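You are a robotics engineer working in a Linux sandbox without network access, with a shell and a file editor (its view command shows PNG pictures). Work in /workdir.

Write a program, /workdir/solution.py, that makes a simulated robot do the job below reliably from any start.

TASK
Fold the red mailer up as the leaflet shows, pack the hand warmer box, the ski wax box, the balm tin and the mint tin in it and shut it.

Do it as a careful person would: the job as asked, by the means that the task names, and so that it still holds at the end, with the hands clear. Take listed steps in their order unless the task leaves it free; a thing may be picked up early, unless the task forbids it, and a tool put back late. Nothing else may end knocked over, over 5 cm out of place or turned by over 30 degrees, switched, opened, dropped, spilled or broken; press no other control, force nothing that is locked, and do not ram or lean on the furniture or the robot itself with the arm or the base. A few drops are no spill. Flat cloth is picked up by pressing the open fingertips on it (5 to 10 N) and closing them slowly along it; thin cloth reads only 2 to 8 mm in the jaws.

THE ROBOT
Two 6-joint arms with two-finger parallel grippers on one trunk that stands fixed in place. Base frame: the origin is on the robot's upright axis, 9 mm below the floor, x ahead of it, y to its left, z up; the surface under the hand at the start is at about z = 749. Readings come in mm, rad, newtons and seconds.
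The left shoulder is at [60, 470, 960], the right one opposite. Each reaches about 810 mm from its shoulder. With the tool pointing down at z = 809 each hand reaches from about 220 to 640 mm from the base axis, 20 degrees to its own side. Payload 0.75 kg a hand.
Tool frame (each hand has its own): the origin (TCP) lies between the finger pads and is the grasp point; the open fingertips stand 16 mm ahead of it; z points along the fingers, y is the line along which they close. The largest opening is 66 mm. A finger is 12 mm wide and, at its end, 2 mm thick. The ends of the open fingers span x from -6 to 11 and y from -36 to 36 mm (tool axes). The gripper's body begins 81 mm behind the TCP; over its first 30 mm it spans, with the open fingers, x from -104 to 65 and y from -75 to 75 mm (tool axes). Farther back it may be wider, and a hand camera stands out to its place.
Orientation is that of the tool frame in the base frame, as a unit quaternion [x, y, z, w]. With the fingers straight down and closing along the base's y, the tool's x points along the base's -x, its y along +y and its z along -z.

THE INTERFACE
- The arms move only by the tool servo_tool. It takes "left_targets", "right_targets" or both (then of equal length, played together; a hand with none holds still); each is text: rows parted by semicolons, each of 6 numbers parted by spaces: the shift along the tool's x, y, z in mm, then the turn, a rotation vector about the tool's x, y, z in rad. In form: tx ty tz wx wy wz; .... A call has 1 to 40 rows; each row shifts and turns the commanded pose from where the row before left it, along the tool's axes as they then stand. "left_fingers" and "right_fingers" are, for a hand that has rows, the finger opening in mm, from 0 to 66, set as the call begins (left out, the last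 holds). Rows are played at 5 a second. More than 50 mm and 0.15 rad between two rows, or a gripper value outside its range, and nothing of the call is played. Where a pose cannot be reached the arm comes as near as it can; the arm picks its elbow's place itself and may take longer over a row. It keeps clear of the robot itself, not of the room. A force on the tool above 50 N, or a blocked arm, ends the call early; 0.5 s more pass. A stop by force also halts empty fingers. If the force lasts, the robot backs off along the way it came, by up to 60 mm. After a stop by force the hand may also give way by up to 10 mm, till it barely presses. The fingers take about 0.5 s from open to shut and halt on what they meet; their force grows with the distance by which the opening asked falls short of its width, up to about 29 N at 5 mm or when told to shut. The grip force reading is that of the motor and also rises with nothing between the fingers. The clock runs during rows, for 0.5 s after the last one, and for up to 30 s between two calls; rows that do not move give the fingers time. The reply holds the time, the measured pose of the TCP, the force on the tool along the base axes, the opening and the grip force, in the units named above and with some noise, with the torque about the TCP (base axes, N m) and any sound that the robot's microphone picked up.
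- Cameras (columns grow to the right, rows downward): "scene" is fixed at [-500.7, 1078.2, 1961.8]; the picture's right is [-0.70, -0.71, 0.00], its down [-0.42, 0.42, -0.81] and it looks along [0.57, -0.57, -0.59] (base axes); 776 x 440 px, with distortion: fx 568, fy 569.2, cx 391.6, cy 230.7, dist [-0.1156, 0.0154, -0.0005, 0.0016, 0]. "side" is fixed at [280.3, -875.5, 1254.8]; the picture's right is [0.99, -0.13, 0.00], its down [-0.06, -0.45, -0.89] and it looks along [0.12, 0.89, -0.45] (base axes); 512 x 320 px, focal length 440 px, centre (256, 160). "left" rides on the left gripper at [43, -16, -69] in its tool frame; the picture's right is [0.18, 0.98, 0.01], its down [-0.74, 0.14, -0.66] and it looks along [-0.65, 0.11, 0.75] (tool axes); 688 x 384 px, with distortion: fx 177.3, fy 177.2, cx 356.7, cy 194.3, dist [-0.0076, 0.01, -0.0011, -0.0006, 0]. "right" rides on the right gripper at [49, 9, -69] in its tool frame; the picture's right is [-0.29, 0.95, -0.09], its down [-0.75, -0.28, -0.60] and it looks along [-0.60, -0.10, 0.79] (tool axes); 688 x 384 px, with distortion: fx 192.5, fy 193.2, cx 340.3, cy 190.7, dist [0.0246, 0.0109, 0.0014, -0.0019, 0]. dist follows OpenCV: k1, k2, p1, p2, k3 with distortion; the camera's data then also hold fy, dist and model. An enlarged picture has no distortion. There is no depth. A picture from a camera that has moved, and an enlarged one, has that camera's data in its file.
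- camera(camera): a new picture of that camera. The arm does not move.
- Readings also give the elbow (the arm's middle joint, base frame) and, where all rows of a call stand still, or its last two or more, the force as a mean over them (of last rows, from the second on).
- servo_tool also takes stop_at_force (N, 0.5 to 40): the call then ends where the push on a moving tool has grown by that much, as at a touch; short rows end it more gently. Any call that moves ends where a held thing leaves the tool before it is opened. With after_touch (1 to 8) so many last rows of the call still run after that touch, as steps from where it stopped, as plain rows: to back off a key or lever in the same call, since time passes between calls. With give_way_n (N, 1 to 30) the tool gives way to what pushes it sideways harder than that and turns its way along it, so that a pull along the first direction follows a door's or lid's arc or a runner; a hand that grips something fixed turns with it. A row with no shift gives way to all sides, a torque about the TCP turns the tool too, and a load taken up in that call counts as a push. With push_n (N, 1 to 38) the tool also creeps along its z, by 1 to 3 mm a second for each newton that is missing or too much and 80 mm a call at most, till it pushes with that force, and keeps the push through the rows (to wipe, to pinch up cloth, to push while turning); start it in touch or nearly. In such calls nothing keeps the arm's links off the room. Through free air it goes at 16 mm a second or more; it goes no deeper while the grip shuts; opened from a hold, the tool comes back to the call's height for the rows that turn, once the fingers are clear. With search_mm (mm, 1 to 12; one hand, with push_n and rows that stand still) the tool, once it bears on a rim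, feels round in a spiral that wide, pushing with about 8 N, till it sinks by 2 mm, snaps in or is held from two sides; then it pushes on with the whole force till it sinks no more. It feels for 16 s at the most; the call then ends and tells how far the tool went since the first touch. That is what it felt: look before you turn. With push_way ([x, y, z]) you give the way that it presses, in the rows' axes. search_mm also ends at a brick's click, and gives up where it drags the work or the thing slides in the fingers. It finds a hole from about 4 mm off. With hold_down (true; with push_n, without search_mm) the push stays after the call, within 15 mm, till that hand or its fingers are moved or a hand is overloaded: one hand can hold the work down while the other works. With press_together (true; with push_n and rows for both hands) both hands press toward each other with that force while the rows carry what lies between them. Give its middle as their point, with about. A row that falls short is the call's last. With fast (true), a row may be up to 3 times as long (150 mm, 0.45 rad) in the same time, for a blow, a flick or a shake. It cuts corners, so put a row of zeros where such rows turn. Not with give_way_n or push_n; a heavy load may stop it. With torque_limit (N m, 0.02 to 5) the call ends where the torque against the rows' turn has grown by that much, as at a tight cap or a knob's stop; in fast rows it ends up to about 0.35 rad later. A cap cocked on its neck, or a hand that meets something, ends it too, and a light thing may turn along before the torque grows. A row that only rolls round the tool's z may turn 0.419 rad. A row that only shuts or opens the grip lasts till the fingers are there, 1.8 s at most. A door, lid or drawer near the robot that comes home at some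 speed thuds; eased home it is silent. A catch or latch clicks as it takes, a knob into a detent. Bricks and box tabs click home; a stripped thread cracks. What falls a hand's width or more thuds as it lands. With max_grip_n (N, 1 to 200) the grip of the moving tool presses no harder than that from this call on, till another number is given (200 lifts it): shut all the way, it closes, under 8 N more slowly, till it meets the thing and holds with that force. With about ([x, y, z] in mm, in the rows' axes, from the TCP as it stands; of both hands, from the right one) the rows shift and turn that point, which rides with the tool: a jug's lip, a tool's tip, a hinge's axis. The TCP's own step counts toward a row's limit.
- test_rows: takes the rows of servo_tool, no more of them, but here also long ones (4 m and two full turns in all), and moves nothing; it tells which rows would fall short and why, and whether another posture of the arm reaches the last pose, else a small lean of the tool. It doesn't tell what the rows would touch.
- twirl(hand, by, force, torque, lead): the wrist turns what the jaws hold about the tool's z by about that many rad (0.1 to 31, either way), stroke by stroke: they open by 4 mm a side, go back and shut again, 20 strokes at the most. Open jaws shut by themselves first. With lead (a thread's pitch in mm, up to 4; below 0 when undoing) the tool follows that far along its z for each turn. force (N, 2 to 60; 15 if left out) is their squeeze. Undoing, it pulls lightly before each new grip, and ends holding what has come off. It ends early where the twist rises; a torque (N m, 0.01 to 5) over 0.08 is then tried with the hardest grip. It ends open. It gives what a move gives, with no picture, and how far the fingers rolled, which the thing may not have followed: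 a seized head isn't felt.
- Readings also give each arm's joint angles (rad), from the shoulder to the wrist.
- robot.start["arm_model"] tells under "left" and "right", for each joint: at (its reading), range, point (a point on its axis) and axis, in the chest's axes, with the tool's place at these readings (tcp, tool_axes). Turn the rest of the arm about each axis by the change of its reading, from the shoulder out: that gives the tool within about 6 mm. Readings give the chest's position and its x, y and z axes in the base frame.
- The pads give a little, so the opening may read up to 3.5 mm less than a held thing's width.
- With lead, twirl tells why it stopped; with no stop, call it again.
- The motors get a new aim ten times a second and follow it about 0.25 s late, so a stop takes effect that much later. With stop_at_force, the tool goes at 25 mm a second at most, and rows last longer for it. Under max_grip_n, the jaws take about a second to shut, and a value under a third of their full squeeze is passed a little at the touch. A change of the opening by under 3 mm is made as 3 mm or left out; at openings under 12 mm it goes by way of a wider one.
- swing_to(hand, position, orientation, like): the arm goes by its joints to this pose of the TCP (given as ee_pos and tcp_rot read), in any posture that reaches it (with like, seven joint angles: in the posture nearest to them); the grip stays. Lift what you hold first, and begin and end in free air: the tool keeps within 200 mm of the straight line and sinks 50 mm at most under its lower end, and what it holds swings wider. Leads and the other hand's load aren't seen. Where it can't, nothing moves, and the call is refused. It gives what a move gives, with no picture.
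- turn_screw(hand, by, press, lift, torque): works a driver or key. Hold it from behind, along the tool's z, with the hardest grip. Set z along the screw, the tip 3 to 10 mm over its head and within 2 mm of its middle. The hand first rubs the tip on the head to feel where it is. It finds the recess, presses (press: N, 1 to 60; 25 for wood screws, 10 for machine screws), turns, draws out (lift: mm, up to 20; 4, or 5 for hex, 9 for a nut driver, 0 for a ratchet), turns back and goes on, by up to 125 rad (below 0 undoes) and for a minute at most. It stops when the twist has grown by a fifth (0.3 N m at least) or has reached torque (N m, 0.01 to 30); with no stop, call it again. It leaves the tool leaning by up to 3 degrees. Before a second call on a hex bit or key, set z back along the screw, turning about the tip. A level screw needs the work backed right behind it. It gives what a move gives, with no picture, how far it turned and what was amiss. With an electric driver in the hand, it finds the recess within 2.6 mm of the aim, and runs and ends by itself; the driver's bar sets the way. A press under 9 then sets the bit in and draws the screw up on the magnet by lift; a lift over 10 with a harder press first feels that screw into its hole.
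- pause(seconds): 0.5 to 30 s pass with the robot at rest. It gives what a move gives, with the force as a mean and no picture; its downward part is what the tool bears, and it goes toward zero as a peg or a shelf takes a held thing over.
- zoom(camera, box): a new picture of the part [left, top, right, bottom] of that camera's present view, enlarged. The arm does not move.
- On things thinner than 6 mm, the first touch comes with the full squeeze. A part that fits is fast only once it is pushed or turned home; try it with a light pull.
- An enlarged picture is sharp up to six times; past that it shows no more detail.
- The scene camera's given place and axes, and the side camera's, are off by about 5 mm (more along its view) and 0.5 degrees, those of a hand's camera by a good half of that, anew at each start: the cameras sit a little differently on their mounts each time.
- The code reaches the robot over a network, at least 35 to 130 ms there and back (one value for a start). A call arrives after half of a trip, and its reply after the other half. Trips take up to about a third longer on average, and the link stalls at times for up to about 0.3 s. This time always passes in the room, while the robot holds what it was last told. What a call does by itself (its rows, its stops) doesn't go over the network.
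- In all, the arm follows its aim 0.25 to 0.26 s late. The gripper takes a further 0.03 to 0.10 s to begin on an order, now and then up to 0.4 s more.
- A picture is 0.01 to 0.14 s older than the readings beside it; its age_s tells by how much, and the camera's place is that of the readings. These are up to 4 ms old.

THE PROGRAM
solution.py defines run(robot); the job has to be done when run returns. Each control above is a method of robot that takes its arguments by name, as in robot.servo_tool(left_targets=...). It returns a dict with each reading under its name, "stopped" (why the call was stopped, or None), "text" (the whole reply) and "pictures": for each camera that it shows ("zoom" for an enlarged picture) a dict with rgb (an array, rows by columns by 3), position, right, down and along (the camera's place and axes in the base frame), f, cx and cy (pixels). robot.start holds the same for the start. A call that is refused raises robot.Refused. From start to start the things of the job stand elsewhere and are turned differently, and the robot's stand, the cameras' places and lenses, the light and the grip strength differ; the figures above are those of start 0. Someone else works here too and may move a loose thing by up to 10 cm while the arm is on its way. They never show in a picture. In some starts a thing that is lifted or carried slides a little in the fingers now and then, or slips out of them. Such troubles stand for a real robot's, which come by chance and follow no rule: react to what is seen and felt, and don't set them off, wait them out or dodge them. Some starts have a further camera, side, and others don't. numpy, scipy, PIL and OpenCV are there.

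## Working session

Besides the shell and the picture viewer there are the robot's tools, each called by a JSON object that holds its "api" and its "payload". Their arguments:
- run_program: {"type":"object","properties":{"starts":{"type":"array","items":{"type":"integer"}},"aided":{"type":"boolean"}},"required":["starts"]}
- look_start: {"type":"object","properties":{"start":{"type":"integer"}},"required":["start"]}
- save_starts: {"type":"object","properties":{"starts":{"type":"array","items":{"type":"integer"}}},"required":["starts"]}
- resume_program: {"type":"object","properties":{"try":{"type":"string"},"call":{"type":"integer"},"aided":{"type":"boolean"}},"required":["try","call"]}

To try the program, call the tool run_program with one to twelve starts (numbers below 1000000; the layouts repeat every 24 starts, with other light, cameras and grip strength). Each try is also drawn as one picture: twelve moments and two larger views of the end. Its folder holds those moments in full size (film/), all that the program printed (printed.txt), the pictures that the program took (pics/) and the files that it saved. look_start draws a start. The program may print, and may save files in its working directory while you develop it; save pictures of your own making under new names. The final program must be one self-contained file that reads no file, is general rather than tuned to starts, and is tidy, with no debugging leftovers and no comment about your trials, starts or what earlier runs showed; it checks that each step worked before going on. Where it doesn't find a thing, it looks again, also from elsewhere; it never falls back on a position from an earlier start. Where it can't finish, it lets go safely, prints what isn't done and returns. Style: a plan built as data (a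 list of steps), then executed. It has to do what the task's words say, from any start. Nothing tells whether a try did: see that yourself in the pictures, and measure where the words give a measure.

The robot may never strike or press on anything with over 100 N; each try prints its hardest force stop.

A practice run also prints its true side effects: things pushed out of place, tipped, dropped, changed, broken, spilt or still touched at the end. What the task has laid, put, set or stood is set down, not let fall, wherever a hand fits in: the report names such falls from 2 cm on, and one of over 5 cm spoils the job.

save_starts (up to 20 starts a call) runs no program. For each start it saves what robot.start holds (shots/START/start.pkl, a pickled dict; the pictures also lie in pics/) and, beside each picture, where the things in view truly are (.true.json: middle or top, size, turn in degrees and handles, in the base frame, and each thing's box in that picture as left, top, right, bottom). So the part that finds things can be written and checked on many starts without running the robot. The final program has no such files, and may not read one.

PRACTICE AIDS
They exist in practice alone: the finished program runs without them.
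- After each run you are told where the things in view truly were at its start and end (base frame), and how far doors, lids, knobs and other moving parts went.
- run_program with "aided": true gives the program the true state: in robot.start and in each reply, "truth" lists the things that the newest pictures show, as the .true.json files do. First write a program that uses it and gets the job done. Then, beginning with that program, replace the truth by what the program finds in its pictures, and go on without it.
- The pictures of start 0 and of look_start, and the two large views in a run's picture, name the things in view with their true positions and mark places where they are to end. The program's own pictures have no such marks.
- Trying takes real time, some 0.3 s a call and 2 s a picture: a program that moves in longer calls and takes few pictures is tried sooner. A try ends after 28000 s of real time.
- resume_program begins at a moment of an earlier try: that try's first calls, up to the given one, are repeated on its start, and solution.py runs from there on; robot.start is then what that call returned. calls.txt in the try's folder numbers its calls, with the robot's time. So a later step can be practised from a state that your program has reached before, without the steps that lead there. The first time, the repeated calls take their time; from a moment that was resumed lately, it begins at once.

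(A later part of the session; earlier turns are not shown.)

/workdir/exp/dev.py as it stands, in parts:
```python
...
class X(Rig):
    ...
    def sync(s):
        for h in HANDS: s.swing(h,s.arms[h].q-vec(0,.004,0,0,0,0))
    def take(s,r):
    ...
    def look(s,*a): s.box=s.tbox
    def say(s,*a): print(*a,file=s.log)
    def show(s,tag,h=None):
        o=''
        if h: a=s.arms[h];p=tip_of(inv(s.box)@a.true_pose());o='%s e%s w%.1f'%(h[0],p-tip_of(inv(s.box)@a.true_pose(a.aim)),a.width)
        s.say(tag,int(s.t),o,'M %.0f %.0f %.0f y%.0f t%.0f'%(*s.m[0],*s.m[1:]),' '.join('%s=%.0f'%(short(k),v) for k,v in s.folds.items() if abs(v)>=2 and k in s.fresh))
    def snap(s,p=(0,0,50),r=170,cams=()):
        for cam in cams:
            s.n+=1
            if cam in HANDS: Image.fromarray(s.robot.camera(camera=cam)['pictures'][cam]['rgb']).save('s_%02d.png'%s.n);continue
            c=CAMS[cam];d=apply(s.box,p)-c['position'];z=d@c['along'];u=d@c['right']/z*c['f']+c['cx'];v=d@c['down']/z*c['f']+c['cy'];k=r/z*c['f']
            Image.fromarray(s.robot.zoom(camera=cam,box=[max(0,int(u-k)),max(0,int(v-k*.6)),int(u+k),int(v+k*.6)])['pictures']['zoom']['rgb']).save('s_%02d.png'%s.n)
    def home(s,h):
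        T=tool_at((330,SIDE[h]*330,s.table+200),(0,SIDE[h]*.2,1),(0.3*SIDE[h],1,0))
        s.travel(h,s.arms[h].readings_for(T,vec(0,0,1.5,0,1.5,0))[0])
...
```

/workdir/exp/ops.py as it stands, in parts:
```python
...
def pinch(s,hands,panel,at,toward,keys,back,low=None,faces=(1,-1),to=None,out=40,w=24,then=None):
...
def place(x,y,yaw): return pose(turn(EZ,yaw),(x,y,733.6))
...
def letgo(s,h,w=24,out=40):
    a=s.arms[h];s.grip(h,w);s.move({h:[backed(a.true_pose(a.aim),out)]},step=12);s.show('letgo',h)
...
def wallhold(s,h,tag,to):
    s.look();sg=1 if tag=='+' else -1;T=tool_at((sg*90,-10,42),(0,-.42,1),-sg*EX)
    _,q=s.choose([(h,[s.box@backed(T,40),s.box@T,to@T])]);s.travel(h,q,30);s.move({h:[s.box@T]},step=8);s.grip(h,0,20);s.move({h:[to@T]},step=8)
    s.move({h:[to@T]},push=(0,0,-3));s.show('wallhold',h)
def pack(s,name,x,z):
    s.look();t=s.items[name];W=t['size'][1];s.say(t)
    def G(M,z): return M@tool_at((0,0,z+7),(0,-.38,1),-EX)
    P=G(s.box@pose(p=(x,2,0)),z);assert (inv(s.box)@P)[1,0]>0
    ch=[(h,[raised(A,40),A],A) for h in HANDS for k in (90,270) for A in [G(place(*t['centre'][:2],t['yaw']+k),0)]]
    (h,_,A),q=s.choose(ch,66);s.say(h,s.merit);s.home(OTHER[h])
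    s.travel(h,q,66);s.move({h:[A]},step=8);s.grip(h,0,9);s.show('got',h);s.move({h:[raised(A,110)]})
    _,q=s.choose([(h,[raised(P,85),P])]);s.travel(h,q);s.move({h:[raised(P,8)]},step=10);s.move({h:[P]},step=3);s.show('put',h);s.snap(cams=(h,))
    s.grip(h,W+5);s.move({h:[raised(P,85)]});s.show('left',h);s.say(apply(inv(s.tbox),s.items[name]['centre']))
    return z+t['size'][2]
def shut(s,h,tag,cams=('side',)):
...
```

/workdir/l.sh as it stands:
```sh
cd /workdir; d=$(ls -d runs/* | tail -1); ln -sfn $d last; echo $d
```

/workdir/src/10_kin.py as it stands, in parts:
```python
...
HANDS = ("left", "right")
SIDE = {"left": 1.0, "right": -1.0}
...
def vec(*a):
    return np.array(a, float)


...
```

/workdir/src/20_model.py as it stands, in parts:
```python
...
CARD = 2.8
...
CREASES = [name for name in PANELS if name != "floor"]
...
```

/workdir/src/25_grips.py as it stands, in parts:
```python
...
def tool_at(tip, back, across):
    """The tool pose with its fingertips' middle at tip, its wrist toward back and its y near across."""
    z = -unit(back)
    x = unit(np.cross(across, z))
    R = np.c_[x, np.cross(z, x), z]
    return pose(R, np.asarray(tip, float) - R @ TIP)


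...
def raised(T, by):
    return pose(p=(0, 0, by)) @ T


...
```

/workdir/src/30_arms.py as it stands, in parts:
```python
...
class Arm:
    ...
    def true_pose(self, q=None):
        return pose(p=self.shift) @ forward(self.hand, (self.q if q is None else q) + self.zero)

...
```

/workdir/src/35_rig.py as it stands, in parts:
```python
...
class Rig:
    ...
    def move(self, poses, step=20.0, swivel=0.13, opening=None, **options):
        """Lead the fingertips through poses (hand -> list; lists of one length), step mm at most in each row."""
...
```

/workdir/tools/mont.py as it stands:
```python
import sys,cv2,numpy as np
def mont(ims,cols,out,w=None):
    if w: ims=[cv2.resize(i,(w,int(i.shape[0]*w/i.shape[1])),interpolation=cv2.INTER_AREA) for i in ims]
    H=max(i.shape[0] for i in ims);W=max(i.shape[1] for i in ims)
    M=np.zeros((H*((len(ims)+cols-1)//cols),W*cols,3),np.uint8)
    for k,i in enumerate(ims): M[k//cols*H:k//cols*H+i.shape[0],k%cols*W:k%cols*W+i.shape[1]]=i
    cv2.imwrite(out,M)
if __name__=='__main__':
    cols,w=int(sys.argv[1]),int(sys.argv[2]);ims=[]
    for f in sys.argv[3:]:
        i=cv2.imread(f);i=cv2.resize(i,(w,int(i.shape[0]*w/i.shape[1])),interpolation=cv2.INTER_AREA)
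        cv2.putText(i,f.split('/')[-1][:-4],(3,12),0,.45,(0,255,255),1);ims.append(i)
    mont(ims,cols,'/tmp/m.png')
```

```bash
cd /workdir && for f in exp/f1.py exp/f7.py exp/f8.py exp/f9.py mk.sh v.sh tools/des.py tools/chk.py tools/fake.py; do echo "== $f"; cat $f; done; ls runs | tail -8; cat runs/045*/log.txt; tail -n 70 runs/045*/calls.txt | cut -c1-90
```

```text
== exp/f1.py
def run(robot):
    s=X(robot);L,R=HANDS;s.sync();s.home(L)
    pinch(s,[R],'front',(45,-78),-90,[{'front':82},{'front':125}],{'front':85},to=place(345,-40,-108))
    crank(s,[R],(90,73),(-1,0),46.5)
    E='back ear+'
    pinch(s,[R],E,(117,87),45,[{E:60,'back':0},{E:30,'back':40},{E:0,'back':95}],{'back':60,E:10},low=(122,85))
    s.snap()
== exp/f7.py
def main(s):
    L,R=HANDS;s.sync();s.move({R:[s.arms[R].true_pose()]},push=(0,0,-8));s.folds.update({'front':86,'back':66})
    ears(s,L,'-');lift(s,R)
    hold(s,L,(-130,0),(-.4,0,1),(0,1,0),w=50,to=place(360,-15,-90))
    ears(s,R,'+')
    strip(s,R,'+',cams=());lift(s,L)
    E='back ear-'
    grab(s,L,E,(-117,87),124,[{E:80,'back':70}])
    def mid():
        s.move({L:[s.box@pinch_pose({E:80,'back':b},E,(-117,87),124,s.face) for b in (77,84,90)]});s.show('set',L)
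    roll2(s,R,'+',mid,cams=('side','right'))
    letgo(s,L)
== exp/f8.py
def main(s):
    L,R=HANDS;s.sync();a=s.arms[R];s.show('sync',R);s.say(s.last['text'],list(s.last))
    def seat(g,d,F):
        T=a.true_pose(a.aim)
        s.move({R:[T]*3},opening=0,max_grip_n=g,loose=True);s.show('sq%d'%g,R)
        s.move({R:[raised(T,-d)]*2},push=(0,0,-F),step=2,loose=True);s.show('down',R)
        s.move({R:[raised(T,-d)]},loose=True);s.show('ease',R)
        s.move({R:[raised(T,-d)]*2},opening=18,loose=True);s.show('open',R)
        s.move({R:[T]},loose=True);s.show('back',R)
    seat(10,4,18);seat(15,4,25);seat(20,4,30)
    s.say(set(re.findall('[a-z_]+',s.heard)))
    letgo(s,L);letgo(s,R,out=60);s.snap(cams=('right',))
== exp/f9.py
def main(s):
    L,R=HANDS;s.sync();s.folds.update({'front':89,'back':90,'inner-':13,'back ear+':90})
    s.home(L)
    wallhold(s,R,'+',place(380,-10,-90))
    ears(s,L,'-')
    strip(s,L,'-',cams=())
    roll2(s,L,'-',lambda:0,cams=())
    letgo(s,R,30)
== mk.sh
#!/bin/bash
cd /workdir; for f in src/*.py "$@"; do cat $f; printf '\n\n'; done > solution.py; python3 -m py_compile solution.py
== v.sh
cd /workdir; ./l.sh; cat last/log.txt | cut -c1-260; ls last/s_* >/dev/null 2>&1 && python3 tools/mont.py ${1:-3} ${2:-512} last/s_*.png
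== tools/des.py
exec(open('/workdir/tools/chk.py').read())
def arm(h): return Arm(h,{h+'_joint angles':[0,0,0,1.5,0,1.5,0],h+'_gripper_width':0,h+'_force':[0,0,0]})
AR={h:arm(h) for h in HANDS}
def gap(path):
    "path: (T,w,folds,skip)"
    g=(1e9,'')
    for k,(T,w,f,skip) in enumerate(path):
        H=hand_hulls(w);g=min(g,(round(apply(T,np.vstack([H[0][4:],H[1][4:]]+H[2:]))[:,2].min()),'table@%d'%k));P=panel_poses(f)
        for n in PANELS:
            if n not in skip: g=min(g,(round(hand_gap(T,w,apply(P[n],CARD_POINTS[n])).min()-1.4),n+'@%d'%k))
    return g
def room(h,M,path):
    Ts=[M@p[0] for p in path];r,q=max(AR[h].postures(filled(Ts)),key=lambda a:a[0])
    pl=min(np.maximum(B[:,0]-175,B[:,2]-845).min() for B in [apply(T,np.vstack(hand_hulls(30))) for T in Ts])
    return min(r,pl)
def table(h,path,xs=(320,350,380,410,440),ys=(-60,0,60),yaws=(-105,-90,-75)):
    return ' | '.join('yaw%d: '%a+' / '.join(' '.join('%d'%max(-9,room(h,canon(x,y,a),path)) for x in xs) for y in ys) for a in yaws)
def pp(base,panel,at,toward,keys,face): return [(pinch_pose(f,panel,at,toward,face),4,f,[panel]) for f in lerp(base,keys,5)]
== tools/chk.py
import sys,glob
for f in sorted(glob.glob('/workdir/src/*.py')): exec(compile(open(f).read(),f,'exec'))
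np.set_printoptions(precision=1,suppress=True,linewidth=200)
def canon(cx=350,cy=0,yaw=-90,z=740): return pose(turn(EZ,yaw),(cx,cy,z))
def check(h,M,path,skip=(),near=14):
    "path: (T in mailer frame, w, folds)"
    o=dict(table=1e9,card=(1e9,''),reach=1e9,lim=(1e9,0),plat=1e9,q4=1e9);qs=[]
    for k,(T,w,f) in enumerate(path):
        H=hand_hulls(w);o['table']=min(o['table'],apply(T,np.vstack([H[0][4:],H[1][4:]]+H[2:]))[:,2].min())
        P=panel_poses(f)
        for n in PANELS:
            if n in skip: continue
            g=hand_gap(T,w,apply(P[n],CARD_POINTS[n])).min()-1.4
            o['card']=min(o['card'],(round(g,1),n+'@%d'%k))
        q,sp=joints_for(h,M@T,qs[-1] if qs else None);qs.append(q);o['reach']=min(o['reach'],sp)
        B=apply(M@T,np.vstack(H));o['plat']=min(o['plat'],np.maximum(B[:,0]-178,B[:,2]-845).min())
    qs=np.degrees(qs);qs[:,5]-=360*round((qs[:,5].max()+qs[:,5].min())/720)
    return 'tab %.0f card %s %s reach %.0f plat %.0f q1<%.0f q3 %.0f..%.0f q4 %.0f..%.0f q5 %.0f..%.0f'%(o['table'],*o['card'],o['reach'],o['plat'],qs[:,1].max(),*[g(qs[:,j]) for j in (3,4,5) for g in (min,max)])
def draw(f,hands,eye=(300,-500,400),size=(420,340),sc=.9,at=(30,20,70)):
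    z=-unit(eye);x=unit(np.cross(z,EZ));y=np.cross(z,x);R=np.array([x,y,z])
    im=np.full((size[1],size[0],3),235,np.uint8);zb=np.full(im.shape[:2],1e9);P=panel_poses(f);polys=[]
    for n in PANELS: o=PANELS[n][3];polys.append((apply(P[n],np.c_[o,np.full(len(o),1.4)]),(60,60,230),1))
    for T,w in hands:
        for (hull,way),pts in zip(HAND,hand_hulls(w)):
            for s in hull.simplices: polys.append((apply(T,pts[s]),(150,130,120),0))
    V,U=np.mgrid[:size[1],:size[0]]
    for p,c,e in polys:
        n=unit(np.cross(p[1]-p[0],p[2]-p[0])+1e-9);q=(p-at)@R.T*sc+(size[0]/2,size[1]/2,0);m=np.zeros(zb.shape,np.uint8);ip=np.round(q[:,:2]).astype(np.int32)
        cv2.fillConvexPoly(m,ip,1)
        if e: cv2.polylines(m,[ip],True,2)
        nn=R@n;d=np.clip(q[0,2]-((U-q[0,0])*nn[0]+(V-q[0,1])*nn[1])/(nn[2]+1e-9),q[:,2].min(),q[:,2].max());k=(m>0)&(d<zb);zb[k]=d[k];im[k]=np.array(c)*(.45+.55*abs(n@unit((.3,-.5,.8))));im[k&(m==2)]=0
    return im
def sheet(ims,cols=4):
    ims=list(ims)+[ims[0]*0]*(-len(ims)%cols);cv2.imwrite('/tmp/m.png',np.vstack([np.hstack(ims[i:i+cols]) for i in range(0,len(ims),cols)]))
def lerp(base,keys,n=6):
    out=[];cur={**base,**keys[0]};out.append(cur)
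    for k in keys[1:]:
        out+=[{**cur,**{a:cur.get(a,0)+(b-cur.get(a,0))*u for a,b in k.items()}} for u in np.linspace(0,1,n+1)[1:]];cur=out[-1]
    return out
== tools/fake.py
"""Kinematic stand-in for the robot: catches planning errors before a real run."""
import sys,pickle,os,json
sys.path.insert(0,'/workdir');os.makedirs('/tmp/fk',exist_ok=True)
import solution as S,numpy as np
class Fake:
    class Refused(Exception): pass
    def __init__(s,box,folds={}):
        st=pickle.load(open('/workdir/shots/14/start.pkl','rb'));s.q={h:S.joints_for(h,S.tool_at((330,330*S.SIDE[h],930),(0,0,1),(0,1,0)))[0] for h in S.HANDS};s.w={h:66. for h in S.HANDS};s.t=0
        s.truth=[dict(name='red mailer',centre=[*box[:2],735],yaw=box[2],tilt=0)];s.start=s.reply()
    def reply(s):
        r=dict(stopped=None,text='time_s',time_s=s.t,truth=s.truth,pictures={k:dict(rgb=np.zeros((9,9,3),np.uint8)) for k in ('zoom','left','right')})
        for h in S.HANDS:
            g=-S.SIDE[h];r[h+'_joint angles']=np.insert(s.q[h]*[g,1,1,g,1,g],2,0);r[h+'_gripper_width']=s.w[h];r[h+'_force']=[0,0,0]
        return r
    def swing_to(s,hand,position,orientation,like):
        s.q[hand]=S.read_joints(hand,{hand+'_joint angles':like});s.t+=2;return s.reply()
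    def servo_tool(s,**k):
        for h in S.HANDS:
            if h+'_targets' in k:
                T=S.forward(h,s.q[h])
                for row in k[h+'_targets'].split(';'):
                    x=np.array(row.split(),float);T=T@S.pose(S.rot(x[3:]),x[:3]);s.q[h]=S.joints_for(h,T,s.q[h])[0];s.t+=.2
                s.w[h]=k.get(h+'_fingers',s.w[h])
        return s.reply()
    def zoom(s,**k): return s.reply()
    camera=pause=zoom
if __name__=='__main__':
    os.chdir('/tmp/fk');S.run(Fake([float(a) for a in sys.argv[1:4]]));print('ok')
038_start14
039_start14
040_start14
041_start14
042_start14
043_start14
044_start14
045_start14
wallhold 701 r e[-0.3  0.6  0.3] w8.7 M 381 -11 735 y-89 t0 F=88 B=90 o+=90 t+=88 i+=92 fe+=90 be-=46
0.9546314972546028
in 709 l e[-2.2  1.4 -1.3] w0.0 M 387 -14 735 y-92 t0 F=87 B=90 o+=90 t+=88 i+=92 fe+=90 fe-=-6 be-=137
out 712 l e[-1.8  0.9 -1.2] w0.0 M 385 -13 735 y-91 t0 F=87 B=89 o+=90 t+=88 i+=92 fe+=90 i-=14 fe-=-6 be-=70
in 718 l e[-1.3  3.3 -0.2] w0.0 M 380 -12 735 y-88 t0 F=89 B=90 o+=90 t+=88 i+=92 fe+=90 fe-=146 be-=70
out 721 l e[-0.2 -0.7 -0.2] w0.0 M 380 -12 735 y-88 t0 F=88 B=89 o+=90 t+=88 i+=92 fe+=90 i-=14 fe-=75 be-=70
[-16.6  31.6 125.6 -88.   45.6  58.7]
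in 730 l e[-5.3  1.8 -4.7] w22.5 M 382 -13 735 y-89 t0 F=88 B=87 o+=90 t+=88 i+=93 fe+=90 o-=19 t-=5 i-=20 fe-=76 be-=72
shut 732 l e[-4.3  1.6 -4.6] w2.3 M 383 -14 735 y-89 t0 F=87 B=88 o+=90 t+=88 i+=93 fe+=90 o-=28 t-=7 i-=12 fe-=80 be-=78
outer 734 l e[-0.2  2.2  3.4] w2.3 M 382 -14 735 y-89 t0 F=88 B=87 o+=90 t+=88 i+=93 fe+=90 o-=83 i-=5 fe-=89 be-=89
top 736 l e[ 6.2  6.7 15.7] w3.2 M 383 -12 735 y-90 t0 F=88 B=87 o+=90 t+=88 i+=93 fe+=90 o-=23 t-=74 i-=15 fe-=78 be-=76
free 741 l e[-0.4  0.5 -1.3] w24.2 M 381 -11 735 y-89 t0 F=88 o+=90 t+=88 i+=93 fe+=90 t-=38 i-=16 fe-=82
[55, 55, 55, 55, 55, 53, 53, 45, 38, 31, 25, 20, 15, 9]
[-20.4  33.9 123.5 -96.2  49.6  62.6]
up 752 l e[-1.8 -0.2 -1.1] w53.4 M 381 -11 735 y-89 t0 F=88 B=88 o+=90 t+=88 i+=93 fe+=90 o-=83 t-=51 i-=22 fe-=89 be-=89
r0 753 l e[-0.6  0.5  1.6] w53.4 M 381 -11 735 y-89 t0 F=88 B=88 o+=90 t+=88 i+=93 fe+=90 o-=90 t-=61 i-=27 fe-=89 be-=89
r1 754 l e[0.3 0.2 2.5] w45.8 M 381 -11 735 y-89 t0 F=88 B=88 o+=90 t+=88 i+=93 fe+=90 o-=90 t-=74 i-=31 fe-=90 be-=90
r2 755 l e[0.7 1.3 3. ] w38.6 M 381 -11 735 y-89 t0 F=88 B=87 o+=90 t+=88 i+=93 fe+=90 o-=90 t-=84 i-=36 fe-=90 be-=90
r3 757 l e[0.7 1.8 3.2] w31.5 M 382 -12 735 y-89 t0 F=90 B=87 o+=90 t+=88 i+=93 fe+=90 o-=88 t-=96 i-=38 fe-=89 be-=89
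r4 758 l e[0.9 1.2 3. ] w25.1 M 382 -12 735 y-89 t0 F=88 B=87 o+=90 t+=88 i+=93 fe+=90 o-=90 t-=99 i-=48 fe-=89 be-=89
TEXT ['stopped in row 2 (left hand): the held thing left the tool; the commanded pose is now the measured one']
r5 762 l e[0.5 1.  2.3] w19.6 M 381 -12 735 y-89 t0 F=88 B=87 o+=90 t+=88 i+=93 fe+=90 o-=90 t-=99 i-=61 fe-=90 be-=90
r6 764 l e[2.5 1.  3.3] w18.4 M 381 -11 735 y-90 t0 F=88 B=88 o+=90 t+=88 i+=93 fe+=90 o-=90 t-=99 i-=61 fe-=89 be-=89
sq 765 l e[3.4 1.7 3.5] w18.2 M 382 -11 735 y-90 t0 F=86 B=89 o+=90 t+=88 i+=93 fe+=90 o-=89 t-=98 i-=62 fe-=89 be-=89
down 767 l e[3.9 1.8 6.9] w18.2 M 381 -11 735 y-90 t0 F=88 B=88 o+=90 t+=88 i+=93 fe+=90 o-=89 t-=98 i-=62 fe-=89 be-=89
sq 772 l e[2.8 0.4 4.4] w17.7 M 380 -10 735 y-90 t0 F=87 B=87 o+=90 t+=87 i+=93 fe+=90 o-=89 t-=94 i-=69 fe-=89 be-=89
down 773 l e[2.6 0.7 7.1] w17.7 M 380 -10 735 y-90 t0 F=88 B=89 o+=90 t+=87 i+=93 fe+=90 o-=89 t-=94 i-=69 fe-=89 be-=89
sq 778 l e[3.9 2.7 4.5] w16.3 M 381 -11 735 y-90 t0 F=89 B=88 o+=90 t+=87 i+=93 fe+=90 o-=89 t-=87 i-=78 fe-=89 be-=89
down 780 l e[2.7 3.3 6. ] w16.6 M 381 -11 735 y-90 t0 F=89 B=88 o+=90 t+=87 i+=93 fe+=90 o-=89 t-=87 i-=78 fe-=89 be-=89
open 783 l e[3.8 2.7 6.2] w21.4 M 381 -11 735 y-90 t0 F=89 B=88 o+=90 t+=87 i+=93 fe+=90 o-=89 t-=90 i-=71 fe-=89 be-=89
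free 785 l e[ 0.  -1.2 -0.6] w21.2 M 377 -8 735 y-88 t0 F=88 o+=90 t+=86 i+=94 fe+=89 o-=50 t-=58 i-=45 fe-=85
letgo 787 r e[-1.1  1.5  0.6] w29.7 M 377 -8 735 y-88 t0 F=88 o+=90 t+=85 i+=94 fe+=89 o-=50 t-=58 i-=45 fe-=85
285 668.4 s servo_tool
286 669.4 s servo_tool
287 671.7 s servo_tool
288 672.7 s servo_tool
289 674.7 s servo_tool
290 676.1 s servo_tool
291 677.1 s servo_tool
292 679.4 s servo_tool
293 680.4 s servo_tool
294 682.4 s servo_tool
295 684.0 s servo_tool
296 685.2 s servo_tool
297 687.0 s servo_tool
298 687.9 s swing_to
299 688.7 s swing_to
300 690.7 s swing_to
301 692.5 s swing_to
302 693.6 s swing_to
303 695.2 s servo_tool
304 697.0 s servo_tool
305 698.9 s servo_tool
306 700.5 s servo_tool
307 701.5 s servo_tool
308 703.6 s swing_to
309 704.8 s servo_tool
310 709.2 s servo_tool
311 712.2 s servo_tool
312 718.3 s servo_tool
313 721.3 s servo_tool
314 722.5 s swing_to
315 724.3 s swing_to
316 725.5 s servo_tool
317 729.7 s servo_tool
318 730.8 s servo_tool
319 732.0 s servo_tool
320 734.4 s servo_tool
321 736.6 s servo_tool
322 738.0 s servo_tool
323 740.1 s servo_tool
324 741.7 s servo_tool
325 743.4 s swing_to
326 746.4 s swing_to
327 747.4 s swing_to
328 748.6 s servo_tool
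329 752.0 s servo_tool
330 753.2 s servo_tool
331 754.5 s servo_tool
332 755.7 s servo_tool
333 757.4 s servo_tool
334 758.6 s servo_tool
335 760.2 s servo_tool
336 761.1 s swing_to
337 761.9 s swing_to
338 762.9 s servo_tool
339 764.0 s servo_tool
340 765.6 s servo_tool
341 767.0 s servo_tool
342 768.0 s servo_tool
343 770.5 s servo_tool
344 772.2 s servo_tool
345 773.6 s servo_tool
346 774.6 s servo_tool
347 777.1 s servo_tool
348 778.8 s servo_tool
349 780.2 s servo_tool
350 781.2 s servo_tool
351 783.5 s servo_tool
352 785.1 s servo_tool
353 786.3 s servo_tool
354 787.9 s servo_tool
```

```bash
cd /workdir && cat > exp/f10.py <<'EOF'
def main(s):
    L,R=HANDS;s.sync();s.look();h=L;sg=-1
    def T(z,lam,w):
        l=math.radians(lam);c=vec(sg*math.cos(l),0,-math.sin(l))
        return s.box@tool_at(vec(sg*94.7,-8,z)-c*w/2,(sg*math.sin(l),-.42,math.cos(l)),-sg*c)
    s.heard=''
    s.move({h:[T(30,0,26)]*2},opening=26,loose=True);s.show('open',h)
    s.move({h:[T(17,0,30)]},opening=30,step=3,loose=True);s.show('deep',h)
    for g in (10,20,200):
        s.move({h:[T(17,0,16)]*4},opening=0,max_grip_n=g,loose=True);s.show('sq%d'%g,h)
        if 'click' in s.heard: break
    if 'click' not in s.heard:
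        for lam in (6,12,0,-8):
            s.move({h:[T(17,lam,s.arms[h].width)]*2},loose=True);s.show('lam%d'%lam,h)
    s.move({h:[T(17,0,10)]*2},opening=22,loose=True);s.show('open',h)
EOF
./mk.sh exp/dev.py exp/ops.py exp/f10.py
```

```text
(no output)
```

{"api": "resume_program", "payload": {"try": "045_start14", "call": 338, "aided": true}}

```text
start 14: the program ran to its end; ended at 779 s after 12 calls; force stops 0; side effects: post box right side is still touched; post box right inner is still touched; post box front is still touched; picture: runs/046_start14/film.png
truly, at the start (base frame, mm): red mailer middle [357.0, 6.0, 735.0], turned -93.0 degrees; hand warmer box middle [453.0, -316.0, 741.0], turned -24.0 degrees; red mailer inside top [361.0, 6.0, 736.0], turned -93.0 degrees; ski wax box middle [340.0, -300.0, 742.0], turned 87.0 degrees; balm tin middle [326.0, 293.0, 742.0], turned -116.0 degrees; mint tin middle [445.0, 304.0, 742.0], turned -64.0 degrees; red mailer left wall top middle [364.0, 161.0, 735.0], turned to -0.0 degrees (shut 90.0, open 0.0); red mailer left outer wall middle [363.0, 128.0, 735.0], turned to -0.0 degrees (shut 90.0, open 0.0); red mailer left inner wall middle [366.0, 192.0, 735.0], turned to -0.0 degrees (shut 90.0, open 0.0); red mailer left back ear middle [441.0, 115.0, 735.0], turned to 0.0 degrees (shut 90.0, open 0.0); red mailer left front ear middle [283.0, 122.0, 735.0], turned to -0.0 degrees (shut 90.0, open 0.0); red mailer left lid wing middle [521.0, 102.0, 735.0], turned to 0.0 degrees (shut 90.0, open 0.0); red mailer back wall middle [438.0, 2.0, 735.0], turned to -0.0 degrees (shut 90.0, open 0.0); red mailer front wall middle [277.0, 10.0, 735.0], turned to 0.0 degrees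 (shut 90.0, open 0.0); red mailer lid middle [516.0, -1.0, 735.0], turned to -0.0 degrees (shut 90.0, open 0.0); red mailer right front ear middle [273.0, -103.0, 735.0], turned to -0.0 degrees (shut 90.0, open 0.0)
truly, at the end (base frame, mm): red mailer middle [382.0, -11.0, 740.0], turned -89.0 degrees; hand warmer box middle [453.0, -316.0, 741.0], turned -24.0 degrees; red mailer inside top [386.0, -11.0, 741.0], turned -89.0 degrees; ski wax box middle [313.0, -281.0, 742.0], turned 82.0 degrees; balm tin middle [326.0, 293.0, 742.0], turned -116.0 degrees; mint tin middle [445.0, 304.0, 742.0], turned -64.0 degrees; red mailer left inner wall middle [380.0, 76.0, 768.0], turned to 99.6 degrees (shut 90.0, open 0.0); red mailer left outer wall middle [380.0, 83.0, 766.0], turned to 89.6 degrees (shut 90.0, open 0.0); red mailer right wall top middle [382.0, -99.0, 801.0], turned to 82.5 degrees (shut 90.0, open 0.0); red mailer left front ear middle [351.0, 79.0, 764.0], turned to 89.4 degrees (shut 90.0, open 0.0); red mailer right inner wall middle [383.0, -97.0, 774.0], turned to 97.9 degrees (shut 90.0, open 0.0); red mailer right outer wall middle [383.0, -104.0, 772.0], turned to 89.6 degrees (shut 90.0, open 0.0); red mailer right front ear middle [353.0, -101.0, 770.0], turned to 89.4 degrees (shut 90.0, open 0.0); red mailer left wall top middle [380.0, 81.0, 795.0], turned to 79.6 degrees (shut 90.0, open 0.0); red mailer left back ear middle [410.0, 80.0, 766.0], turned to 89.4 degrees (shut 90.0, open 0.0); red mailer right back ear middle [412.0, -100.0, 772.0], turned to 89.4 degrees (shut 90.0, open 0.0)
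truly, parts that move: red mailer left wall top turns from 90 (shut) to 0 (open) degrees: -0 at the start, -1.3 to 98.8 on the way, 79.6 at the end; red mailer left outer wall turns from 90 (shut) to 0 (open) degrees: -0 at the start, -0 to 90.4 on the way, 89.6 at the end; red mailer left inner wall turns from 90 (shut) to 0 (open) degrees: -0 at the start, -0 to 118.7 on the way, 99.6 at the end; red mailer left back ear turns from 90 (shut) to 0 (open) degrees: 0 at the start, 0 to 137 on the way, 89.4 at the end; red mailer left front ear turns from 90 (shut) to 0 (open) degrees: -0 at the start, -6.5 to 145.6 on the way, 89.4 at the end; red mailer left lid wing turns from 90 (shut) to 0 (open) degrees: 0 at the start, -0.5 to 0.4 on the way, -0.5 at the end; red mailer back wall turns from 90 (shut) to 0 (open) degrees: -0 at the start, -0 to 89.6 on the way, 87.7 at the end; red mailer front wall turns from 90 (shut) to 0 (open) degrees: 0 at the start, 0 to 89.3 on the way, 88.2 at the end
```

```bash
cd /workdir && ./v.sh
```

```text
runs/046_start14
open 766 l e[-0.1  2.2  1.2] w26.0 M 382 -11 735 y-90 t0 F=86 B=89 o+=90 t+=87 i+=93 fe+=89 be+=89 o-=90 t-=98 i-=53 fe-=90 be-=90
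deep 767 l e[0.3 0.9 0.9] w30.4 M 382 -11 735 y-90 t0 F=86 B=89 o+=90 t+=87 i+=93 fe+=89 be+=89 o-=90 t-=99 i-=56 fe-=90 be-=90
sq10 769 l e[ 2.7 -0.6  0.7] w22.3 M 381 -10 736 y-89 t0 F=88 B=87 o+=90 t+=87 i+=93 fe+=89 be+=89 o-=89 t-=90 i-=74 fe-=89 be-=89
sq20 771 l e[-1.3  0.9  0.2] w8.5 M 382 -12 736 y-89 t1 o+=90 t+=87 i+=94 fe+=90 be+=90 o-=90 t-=70 i-=110 fe-=90 be-=90
sq200 772 l e[-1.3  1.1  0.3] w8.5 M 382 -12 736 y-89 t0 F=90 B=87 o+=90 t+=87 i+=94 fe+=90 be+=90 o-=90 t-=70 i-=110 fe-=90 be-=90
lam6 773 l e[ 0.8  0.1 -0.7] w8.7 M 381 -11 737 y-89 t1 o+=90 t+=86 i+=94 fe+=89 be+=89 o-=90 t-=65 i-=114 fe-=90 be-=90
lam12 775 l e[ 0.5 -0.7 -0.2] w10.3 M 382 -10 740 y-89 t3 o+=90 t+=84 i+=97 fe+=89 be+=89 o-=90 t-=60 i-=119 fe-=90 be-=90
lam0 776 l e[-0.4  1.3 -0. ] w8.5 M 383 -11 740 y-89 t3 o+=90 t+=84 i+=97 fe+=89 be+=89 o-=90 t-=76 i-=105 fe-=90 be-=90
TEXT ['heard: click']
lam-8 777 l e[2.5 3.8 7.3] w9.2 M 386 -13 743 y-90 t1 o+=90 t+=84 i+=97 fe+=90 be+=90 o-=90 t-=80 i-=100 fe-=90 be-=90
open 779 l e[ 0.7  0.9 -0.7] w22.3 M 382 -11 740 y-89 t2 o+=90 t+=82 i+=98 fe+=89 be+=89 o-=90 t-=80 i-=100 fe-=89 be-=89
```

```bash
cd /workdir
cat > exp/f11.py <<'EOF'
def main(s):
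    L,R=HANDS;s.sync();s.folds.update({'front':89,'back':89});s.look()
    a=s.arms[R];s.move({R:[raised(a.true_pose(a.aim),-8)]},step=3)
    letgo(s,R,30,60);letgo(s,L,26,70)
    s.home(L);s.home(R);s.take({**s.last,**s.robot.camera(camera='scene')});s.say(list(s.items))
    W=lambda n:s.items[n]['size'][1]
    xa,xb=-(53.5-W('hand warmer box')/2),53.5-W('ski wax box')/2
    za=pack(s,'hand warmer box',xa,CARD)
    zb=pack(s,'ski wax box',xb,CARD)
    pack(s,'balm tin',xa,za)
    pack(s,'mint tin',xb,zb)
EOF
./mk.sh exp/dev.py exp/ops.py exp/f11.py; tail -1 last/calls.txt; python3 -c "
import json;[print(t) for t in json.load(open('/workdir/shots/14/pics/000_scene.true.json')) if 'mailer' not in t['name']]"
```

```text
350 779.3 s servo_toolTraceback (most recent call last):
  File "<string>", line 2, in <module>
    import json;[print(t) for t in json.load(open('/workdir/shots/14/pics/000_scene.true.json')) if 'mailer' not in t['name']]
                                                                                                                    ~^^^^^^^^
TypeError: string indices must be integers, not 'str'
```

```bash
cd /workdir && python3 -c "
import json;d=json.load(open('/workdir/shots/14/pics/000_scene.true.json'));print(d.keys())
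for t in d['things']:
  if 'mailer' not in t['name'] or 'inside' in t['name']: print(t)"
```

```text
dict_keys(['time_s', 'things'])
{'name': 'hand warmer box', 'centre': [453.0, -316.0, 741.0], 'size': [78.0, 46.0, 16.0], 'yaw': -24.0, 'tilt': 0, 'foot_top_z': [733.0, 749.0], 'box': [431, 144, 463, 167]}
{'name': 'red mailer inside', 'top': [361.0, 6.0, 736.0], 'size': [142.0, 76.0], 'yaw': -93.0}
{'name': 'ski wax box', 'centre': [340.0, -300.0, 742.0], 'size': [77.0, 40.0, 18.0], 'yaw': 87.0, 'tilt': 0, 'foot_top_z': [733.0, 751.0]}
{'name': 'balm tin', 'centre': [326.0, 293.0, 742.0], 'size': [48.0, 48.0, 17.0], 'yaw': -116.0, 'tilt': 0, 'foot_top_z': [733.0, 750.0], 'box': [388, 347, 416, 376]}
{'name': 'mint tin', 'centre': [445.0, 304.0, 742.0], 'size': [64.0, 43.0, 18.0], 'yaw': -64.0, 'tilt': 0, 'foot_top_z': [733.0, 751.0], 'box': [325, 325, 350, 361]}
```

{"api": "resume_program", "payload": {"try": "046_start14", "call": 350, "aided": true}}

```text
start 14: the program ran to its end; ended at 793 s after 10 calls; force stops 0; side effects: none; picture: runs/047_start14/film.png
truly, at the start (base frame, mm): red mailer middle [357.0, 6.0, 735.0], turned -93.0 degrees; hand warmer box middle [453.0, -316.0, 741.0], turned -24.0 degrees; red mailer inside top [361.0, 6.0, 736.0], turned -93.0 degrees; ski wax box middle [340.0, -300.0, 742.0], turned 87.0 degrees; balm tin middle [326.0, 293.0, 742.0], turned -116.0 degrees; mint tin middle [445.0, 304.0, 742.0], turned -64.0 degrees; red mailer left wall top middle [364.0, 161.0, 735.0], turned to -0.0 degrees (shut 90.0, open 0.0); red mailer left outer wall middle [363.0, 128.0, 735.0], turned to -0.0 degrees (shut 90.0, open 0.0); red mailer left inner wall middle [366.0, 192.0, 735.0], turned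 to -0.0 degrees (shut 90.0, open 0.0); red mailer left back ear middle [441.0, 115.0, 735.0], turned to 0.0 degrees (shut 90.0, open 0.0); red mailer left front ear middle [283.0, 122.0, 735.0], turned to -0.0 degrees (shut 90.0, open 0.0); red mailer left lid wing middle [521.0, 102.0, 735.0], turned to 0.0 degrees (shut 90.0, open 0.0); red mailer back wall middle [438.0, 2.0, 735.0], turned to -0.0 degrees (shut 90.0, open 0.0); red mailer front wall middle [277.0, 10.0, 735.0], turned to 0.0 degrees (shut 90.0, open 0.0); red mailer lid middle [516.0, -1.0, 735.0], turned to -0.0 degrees (shut 90.0, open 0.0); red mailer right front ear middle [273.0, -103.0, 735.0], turned to -0.0 degrees (shut 90.0, open 0.0)
truly, at the end (base frame, mm): red mailer middle [382.0, -8.0, 735.0], turned -89.0 degrees; hand warmer box middle [453.0, -316.0, 741.0], turned -24.0 degrees; red mailer inside top [386.0, -8.0, 736.0], turned -89.0 degrees; ski wax box middle [313.0, -281.0, 742.0], turned 82.0 degrees; balm tin middle [326.0, 293.0, 742.0], turned -116.0 degrees; mint tin middle [445.0, 304.0, 742.0], turned -64.0 degrees; red mailer right lid wing middle [437.0, -110.0, 843.0], turned to 0.1 degrees (shut 90.0, open 0.0); red mailer left lid wing middle [434.0, 96.0, 843.0], turned to -0.5 degrees (shut 90.0, open 0.0); red mailer right wall top middle [383.0, -98.0, 793.0], turned to 83.0 degrees (shut 90.0, open 0.0); red mailer left wall top middle [381.0, 83.0, 793.0], turned to 79.6 degrees (shut 90.0, open 0.0); red mailer right outer wall middle [384.0, -101.0, 764.0], turned to 89.5 degrees (shut 90.0, open 0.0); red mailer right inner wall middle [383.0, -94.0, 765.0], turned to 96.2 degrees (shut 90.0, open 0.0); red mailer right back ear middle [413.0, -97.0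, 763.0], turned to 89.4 degrees (shut 90.0, open 0.0); red mailer left outer wall middle [381.0, 86.0, 764.0], turned to 89.6 degrees (shut 90.0, open 0.0); red mailer left front ear middle [351.0, 82.0, 763.0], turned to 89.4 degrees (shut 90.0, open 0.0); red mailer left inner wall middle [381.0, 79.0, 766.0], turned to 99.6 degrees (shut 90.0, open 0.0)
truly, parts that move: red mailer left wall top turns from 90 (shut) to 0 (open) degrees: -0 at the start, -0 to 98.8 on the way, 79.6 at the end; red mailer left outer wall turns from 90 (shut) to 0 (open) degrees: -0 at the start, -0 to 90.4 on the way, 89.6 at the end; red mailer left inner wall turns from 90 (shut) to 0 (open) degrees: -0 at the start, -0 to 118.7 on the way, 99.6 at the end; red mailer left back ear turns from 90 (shut) to 0 (open) degrees: 0 at the start, 0 to 0 on the way, 0 at the end; red mailer left front ear turns from 90 (shut) to 0 (open) degrees: -0 at the start, -0 to 89.9 on the way, 89.4 at the end; red mailer left lid wing turns from 90 (shut) to 0 (open) degrees: 0 at the start, -0.5 to 0 on the way, -0.5 at the end; red mailer back wall turns from 90 (shut) to 0 (open) degrees: -0 at the start, -0 to 89.2 on the way, 89.2 at the end; red mailer front wall turns from 90 (shut) to 0 (open) degrees: 0 at the start, 0 to 89.2 on the way, 89.2 at the end
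EXC
```

```bash
cd /workdir && ./v.sh 2 688
```

```text
runs/047_start14
letgo 785 r e[-0.1 -0.1 -0.1] w29.7 M 382 -8 735 y-89 t0 F=89 o+=90 t+=83 i+=96 fe+=89 o-=90 t-=80 i-=100 fe-=89
letgo 789 l e[-0.6 -0.5 -1. ] w26.2 M 382 -8 735 y-89 t0 F=88 o+=90 t+=83 i+=96 fe+=89 o-=90 t-=80 i-=100 fe-=89
TEXT ['taken']
['hand warmer box', 'red mailer inside', 'ski wax box', 'balm tin', 'mint tin']
{'name': 'hand warmer box', 'centre': [453.0, -316.0, 741.0], 'size': [78.0, 46.0, 16.0], 'yaw': -24.0, 'tilt': 0, 'foot_top_z': [733.0, 749.0]}
[('run', 575), ('main', 740), ('pack', 698)] AssertionError() [array([-19. ,  -8.2, 121.9, -13.3,  63.9,   3.1]), array([ 19.6,  -7.8, 121.1,  12.1,  63.7,  -1.8])]
```

```bash
cd /workdir && sed -i 's/(0,-.38,1),-EX)/(0,-.38,1),EX)/' exp/ops.py && cat > exp/f11.py <<'EOF'
def main(s):
    L,R=HANDS;s.sync();s.folds.update({'front':89,'back':89});s.look()
    s.take({**s.last,**s.robot.camera(camera='scene')})
    W=lambda n:s.items[n]['size'][1]
    xa,xb=-(53.5-W('hand warmer box')/2),53.5-W('ski wax box')/2
    za=pack(s,'hand warmer box',xa,CARD)
    zb=pack(s,'ski wax box',xb,CARD)
    pack(s,'balm tin',xa,za)
    pack(s,'mint tin',xb,zb)
EOF
sed -i "s/W=t\['size'\]\[1\];s.say(t)/W=t['size'][1]/" exp/ops.py
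./mk.sh exp/dev.py exp/ops.py exp/f11.py; tail -1 last/calls.txt
```

```text
360 793.0 s camera
```

{"api": "resume_program", "payload": {"try": "047_start14", "call": 360, "aided": true}}

```text
start 14: the program ran to its end; ended at 886 s after 58 calls; force stops 0; side effects: none; picture: runs/048_start14/film.png
truly, at the start (base frame, mm): red mailer middle [357.0, 6.0, 735.0], turned -93.0 degrees; hand warmer box middle [453.0, -316.0, 741.0], turned -24.0 degrees; red mailer inside top [361.0, 6.0, 736.0], turned -93.0 degrees; ski wax box middle [340.0, -300.0, 742.0], turned 87.0 degrees; balm tin middle [326.0, 293.0, 742.0], turned -116.0 degrees; mint tin middle [445.0, 304.0, 742.0], turned -64.0 degrees; red mailer left wall top middle [364.0, 161.0, 735.0], turned to -0.0 degrees (shut 90.0, open 0.0); red mailer left outer wall middle [363.0, 128.0, 735.0], turned to -0.0 degrees (shut 90.0, open 0.0); red mailer left inner wall middle [366.0, 192.0, 735.0], turned to -0.0 degrees (shut 90.0, open 0.0); red mailer left back ear middle [441.0, 115.0, 735.0], turned to 0.0 degrees (shut 90.0, open 0.0); red mailer left front ear middle [283.0, 122.0, 735.0], turned to -0.0 degrees (shut 90.0, open 0.0); red mailer left lid wing middle [521.0, 102.0, 735.0], turned to 0.0 degrees (shut 90.0, open 0.0); red mailer back wall middle [438.0, 2.0, 735.0], turned to -0.0 degrees (shut 90.0, open 0.0); red mailer front wall middle [277.0, 10.0, 735.0], turned to 0.0 degrees (shut 90.0, open 0.0); red mailer lid middle [516.0, -1.0, 735.0], turned to -0.0 degrees (shut 90.0, open 0.0); red mailer right front ear middle [273.0, -103.0, 735.0], turned to -0.0 degrees (shut 90.0, open 0.0)
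truly, at the end (base frame, mm): red mailer middle [382.0, -8.0, 735.0], turned -89.0 degrees; hand warmer box middle [381.0, 21.0, 744.0], turned -179.0 degrees; red mailer inside top [386.0, -7.0, 736.0], turned -89.0 degrees; ski wax box middle [381.0, -43.0, 745.0], turned -178.0 degrees; balm tin middle [381.0, 25.0, 761.0], turned 1.0 degrees; mint tin middle [380.0, -41.0, 763.0], turned -179.0 degrees; red mailer lid middle [435.0, -7.0, 843.0], turned to -0.1 degrees (shut 90.0, open 0.0); red mailer right wall top middle [383.0, -98.0, 793.0], turned to 83.0 degrees (shut 90.0, open 0.0); red mailer tuck flap middle [436.0, -6.0, 918.0], turned to 0.2 degrees (shut 90.0, open 0.0); red mailer right lid wing middle [436.0, -110.0, 843.0], turned to 0.1 degrees (shut 90.0, open 0.0); red mailer right inner wall middle [383.0, -94.0, 765.0], turned to 96.2 degrees (shut 90.0, open 0.0); red mailer right outer wall middle [383.0, -101.0, 764.0], turned to 89.5 degrees (shut 90.0, open 0.0); red mailer front wall middle [330.0, -9.0, 763.0], turned to 89.3 degrees (shut 90.0, open 0.0); red mailer right back ear middle [413.0, -97.0, 763.0], turned to 89.4 degrees (shut 90.0, open 0.0); red mailer back wall middle [433.0, -7.0, 764.0], turned to 89.3 degrees (shut 90.0, open 0.0); red mailer left wall top middle [380.0, 83.0, 793.0], turned to 79.6 degrees (shut 90.0, open 0.0)
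truly, parts that move: red mailer left wall top turns from 90 (shut) to 0 (open) degrees: -0 at the start, -0 to 79.6 on the way, 79.6 at the end; red mailer left outer wall turns from 90 (shut) to 0 (open) degrees: -0 at the start, -0 to 89.6 on the way, 89.6 at the end; red mailer left inner wall turns from 90 (shut) to 0 (open) degrees: -0 at the start, -0 to 99.6 on the way, 99.6 at the end; red mailer left back ear turns from 90 (shut) to 0 (open) degrees: 0 at the start, 0 to 89.4 on the way, 89.4 at the end; red mailer left front ear turns from 90 (shut) to 0 (open) degrees: -0 at the start, -0 to 89.4 on the way, 89.4 at the end; red mailer left lid wing turns from 90 (shut) to 0 (open) degrees: 0 at the start, -0.5 to 0 on the way, -0.5 at the end; red mailer back wall turns from 90 (shut) to 0 (open) degrees: -0 at the start, -0 to 89.3 on the way, 89.3 at the end; red mailer front wall turns from 90 (shut) to 0 (open) degrees: 0 at the start, 0 to 89.3 on the way, 89.3 at the end
```

```bash
cd /workdir && ./v.sh 2 688 | cut -c1-100
```

```text
runs/048_start14
TEXT ['taken']
TEXT ['taken']
right 0.971671548533217
got 803 r e[ 1.4 -2.6 -4.8] w45.3 M 382 -8 735 y-89 t0 F=88 B=89 o+=90 t+=83 i+=96 fe+=89 be+=89 o-=
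put 813 r e[-0.5 -2.2 -2.7] w45.3 M 382 -8 735 y-89 t0 F=89 B=89 o+=90 i+=96 fe+=89 o-=90 t-=80 i-=1
left 816 r e[-0.8 -2.  -1.2] w51.3 M 382 -8 735 y-89 t0 F=89 B=89 o-=90 t-=80 i-=100 fe-=89 be-=89
[-29.   -0.5  10.4]
right 0.9602466517731176
got 826 r e[ 1.1 -0.6 -2.4] w39.6 M 382 -8 735 y-89 t0 F=89 B=89 t+=83 i+=96 be+=89 o-=90 t-=80
put 835 r e[-0.3 -1.6 -1.1] w39.6 M 382 -8 735 y-89 t0 F=89 B=89 t+=83 i+=96 be+=89 o-=90 i-=100 fe-
left 838 r e[-0.4 -2.7 -1.5] w44.6 M 382 -8 735 y-89 t0 F=89 B=89 o+=90 t+=83 i+=96 be+=89 t-=80
[35.  -1.6 11.4]
left 0.9721094249508735
got 849 l e[-1.6 -1.4 -2.7] w46.9 M 382 -8 735 y-89 t0 F=87 B=90 o+=90 t+=83 i+=96 o-=90 t-=80 i-=10
put 860 l e[-1.4 -2.4 -1.9] w46.9 M 382 -8 735 y-89 t0 F=89 B=89 i+=96 o-=90 t-=80 i-=100 fe-=89 be-
left 863 l e[ 0.2 -1.4 -0.7] w52.9 M 382 -8 735 y-89 t0 F=89 B=89 o-=90 t-=80 i-=100 fe-=89 be-=89
[-33.   -0.4  27.4]
left 0.9694105425061885
got 873 l e[-2.4 -0.8 -2.8] w42.6 M 382 -8 735 y-89 t0 F=88 B=90 o+=90 t+=83 i+=96 o-=90 t-=80 i-=10
put 882 l e[-0.6 -0.5 -1.1] w42.6 M 382 -8 735 y-89 t0 F=89 B=89 o+=90 t+=83 i+=96 be+=89 t-=80 i-=1
left 885 l e[ 2.8 -0.5  0.5] w47.6 M 382 -8 735 y-89 t0 F=89 B=89 o+=90 t+=83 i+=96 be+=89 t-=80
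[33.  -2.6 29.4]
```

```bash
cd /workdir && cat > exp/f12.py <<'EOF'
def main(s):
    L,R=HANDS;s.sync();s.look()
    for k in CREASES: s.folds[k]=0 if k in('lid','tuck','wing+','wing-') else 89.5
    wallhold(s,L,'-',place(380,45,-90));letgo(s,L,30,60)
    pinch(s,[L],'tuck',(-58,240),158,[{},{'tuck':118}],{'tuck':70})
    pinch(s,[L],'wing-',(-112,170),150,[{},{'wing-':112}],{'wing-':65})
    s.home(L)
    pinch(s,[R],'wing+',(112,170),30,[{},{'wing+':112}],{'wing+':65})
    s.home(R);s.snap((0,30,100),cams=('side','scene'))
    shut(s,L,'-',cams=('scene',))
EOF
./mk.sh exp/dev.py exp/ops.py exp/f12.py; tail -1 last/calls.txt; python3 tools/fake.py 380 45 -90; cut -c1-100 /tmp/fk/log.txt | tail -30
```

```text
418 885.5 s servo_tool
ok
tuck left 1 [-18.4  22.7 108.4 -85.4  61.  -54.3] 0.86
at 18 l e[2.6 3.3 5.8] w24.0 M 380 45 735 y-90 t0 
shut 19 l e[2.6 3.3 5.8] w0.0 M 380 45 735 y-90 t0 
fold 25 l e[0.4 2.2 4.7] w0.0 M 380 45 735 y-90 t0 
free 29 l e[ 0.1  0.9 16.8] w24.0 M 380 45 735 y-90 t0 
wing- left -1 [-13.3  25.7 111.9 101.5 -60.5 -49.9] 0.89
at 34 l e[2.6 4.  4.7] w24.0 M 380 45 735 y-90 t0 
shut 35 l e[2.6 4.  4.7] w0.0 M 380 45 735 y-90 t0 
fold 41 l e[3.4 1.  5.1] w0.0 M 380 45 735 y-90 t0 
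free 45 l e[ 2.1  1.4 15.3] w24.0 M 380 45 735 y-90 t0 
wing+ right 1 [ 25.8  29.9 103.5 -97.7 -52.7  57.7] 0.94
at 53 r e[-3.4  3.5  6. ] w24.0 M 380 45 735 y-90 t0 
shut 54 r e[-3.4  3.5  6. ] w0.0 M 380 45 735 y-90 t0 
fold 60 r e[-3.2  0.4  6.7] w0.0 M 380 45 735 y-90 t0 
free 64 r e[-2.5  1.1 19.8] w24.0 M 380 45 735 y-90 t0 
0.9550352815923805
0.9553234599846449
at 76 l e[ 2.4 -0.2  2.5] w62.0 M 380 45 735 y-90 t0 
shut 77 l e[ 2.4 -0.2  2.5] w29.0 M 380 45 735 y-90 t0 
poke 79 r e[-3.3  3.2  5.8] w0.0 M 380 45 735 y-90 t0 
lower 81 l e[0.3 1.6 1.7] w29.0 M 380 45 735 y-90 t0 
lower 84 l e[1.9 4.1 5.1] w29.0 M 380 45 735 y-90 t0 
0.9469202255363763
tuck 91 r e[-4.1  2.6  6.1] w0.0 M 380 45 735 y-90 t0 
tucked 94 r e[-0.8 -0.   2.5] w0.0 M 380 45 735 y-90 t0 
0.9403500383079233
off 99 l e[ 1.1  3.5 16.5] w36.0 M 380 45 735 y-90 t0 
down 102 r e[-1.9 -0.1  2.4] w0.0 M 380 45 735 y-90 t0 
press 102 r e[  5.9  -5.9 -15.4] w0.0 M 380 45 735 y-90 t0 
end 103 r e[-7.2  3.6 29.1] w0.0 M 380 45 735 y-90 t0 
```

```bash
cd /workdir && sed -i "s/if abs(v)>=2 and k in s.fresh))/if abs(v)>=2 and k in s.fresh and k in getattr(s,'only',CREASES)))/" exp/dev.py && sed -i "s/^    wallhold(s,L/    s.only=('back','lid','tuck','wing+','wing-')\n    wallhold(s,L/" exp/f12.py && ./mk.sh exp/dev.py exp/ops.py exp/f12.py
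```

```text
(no output)
```

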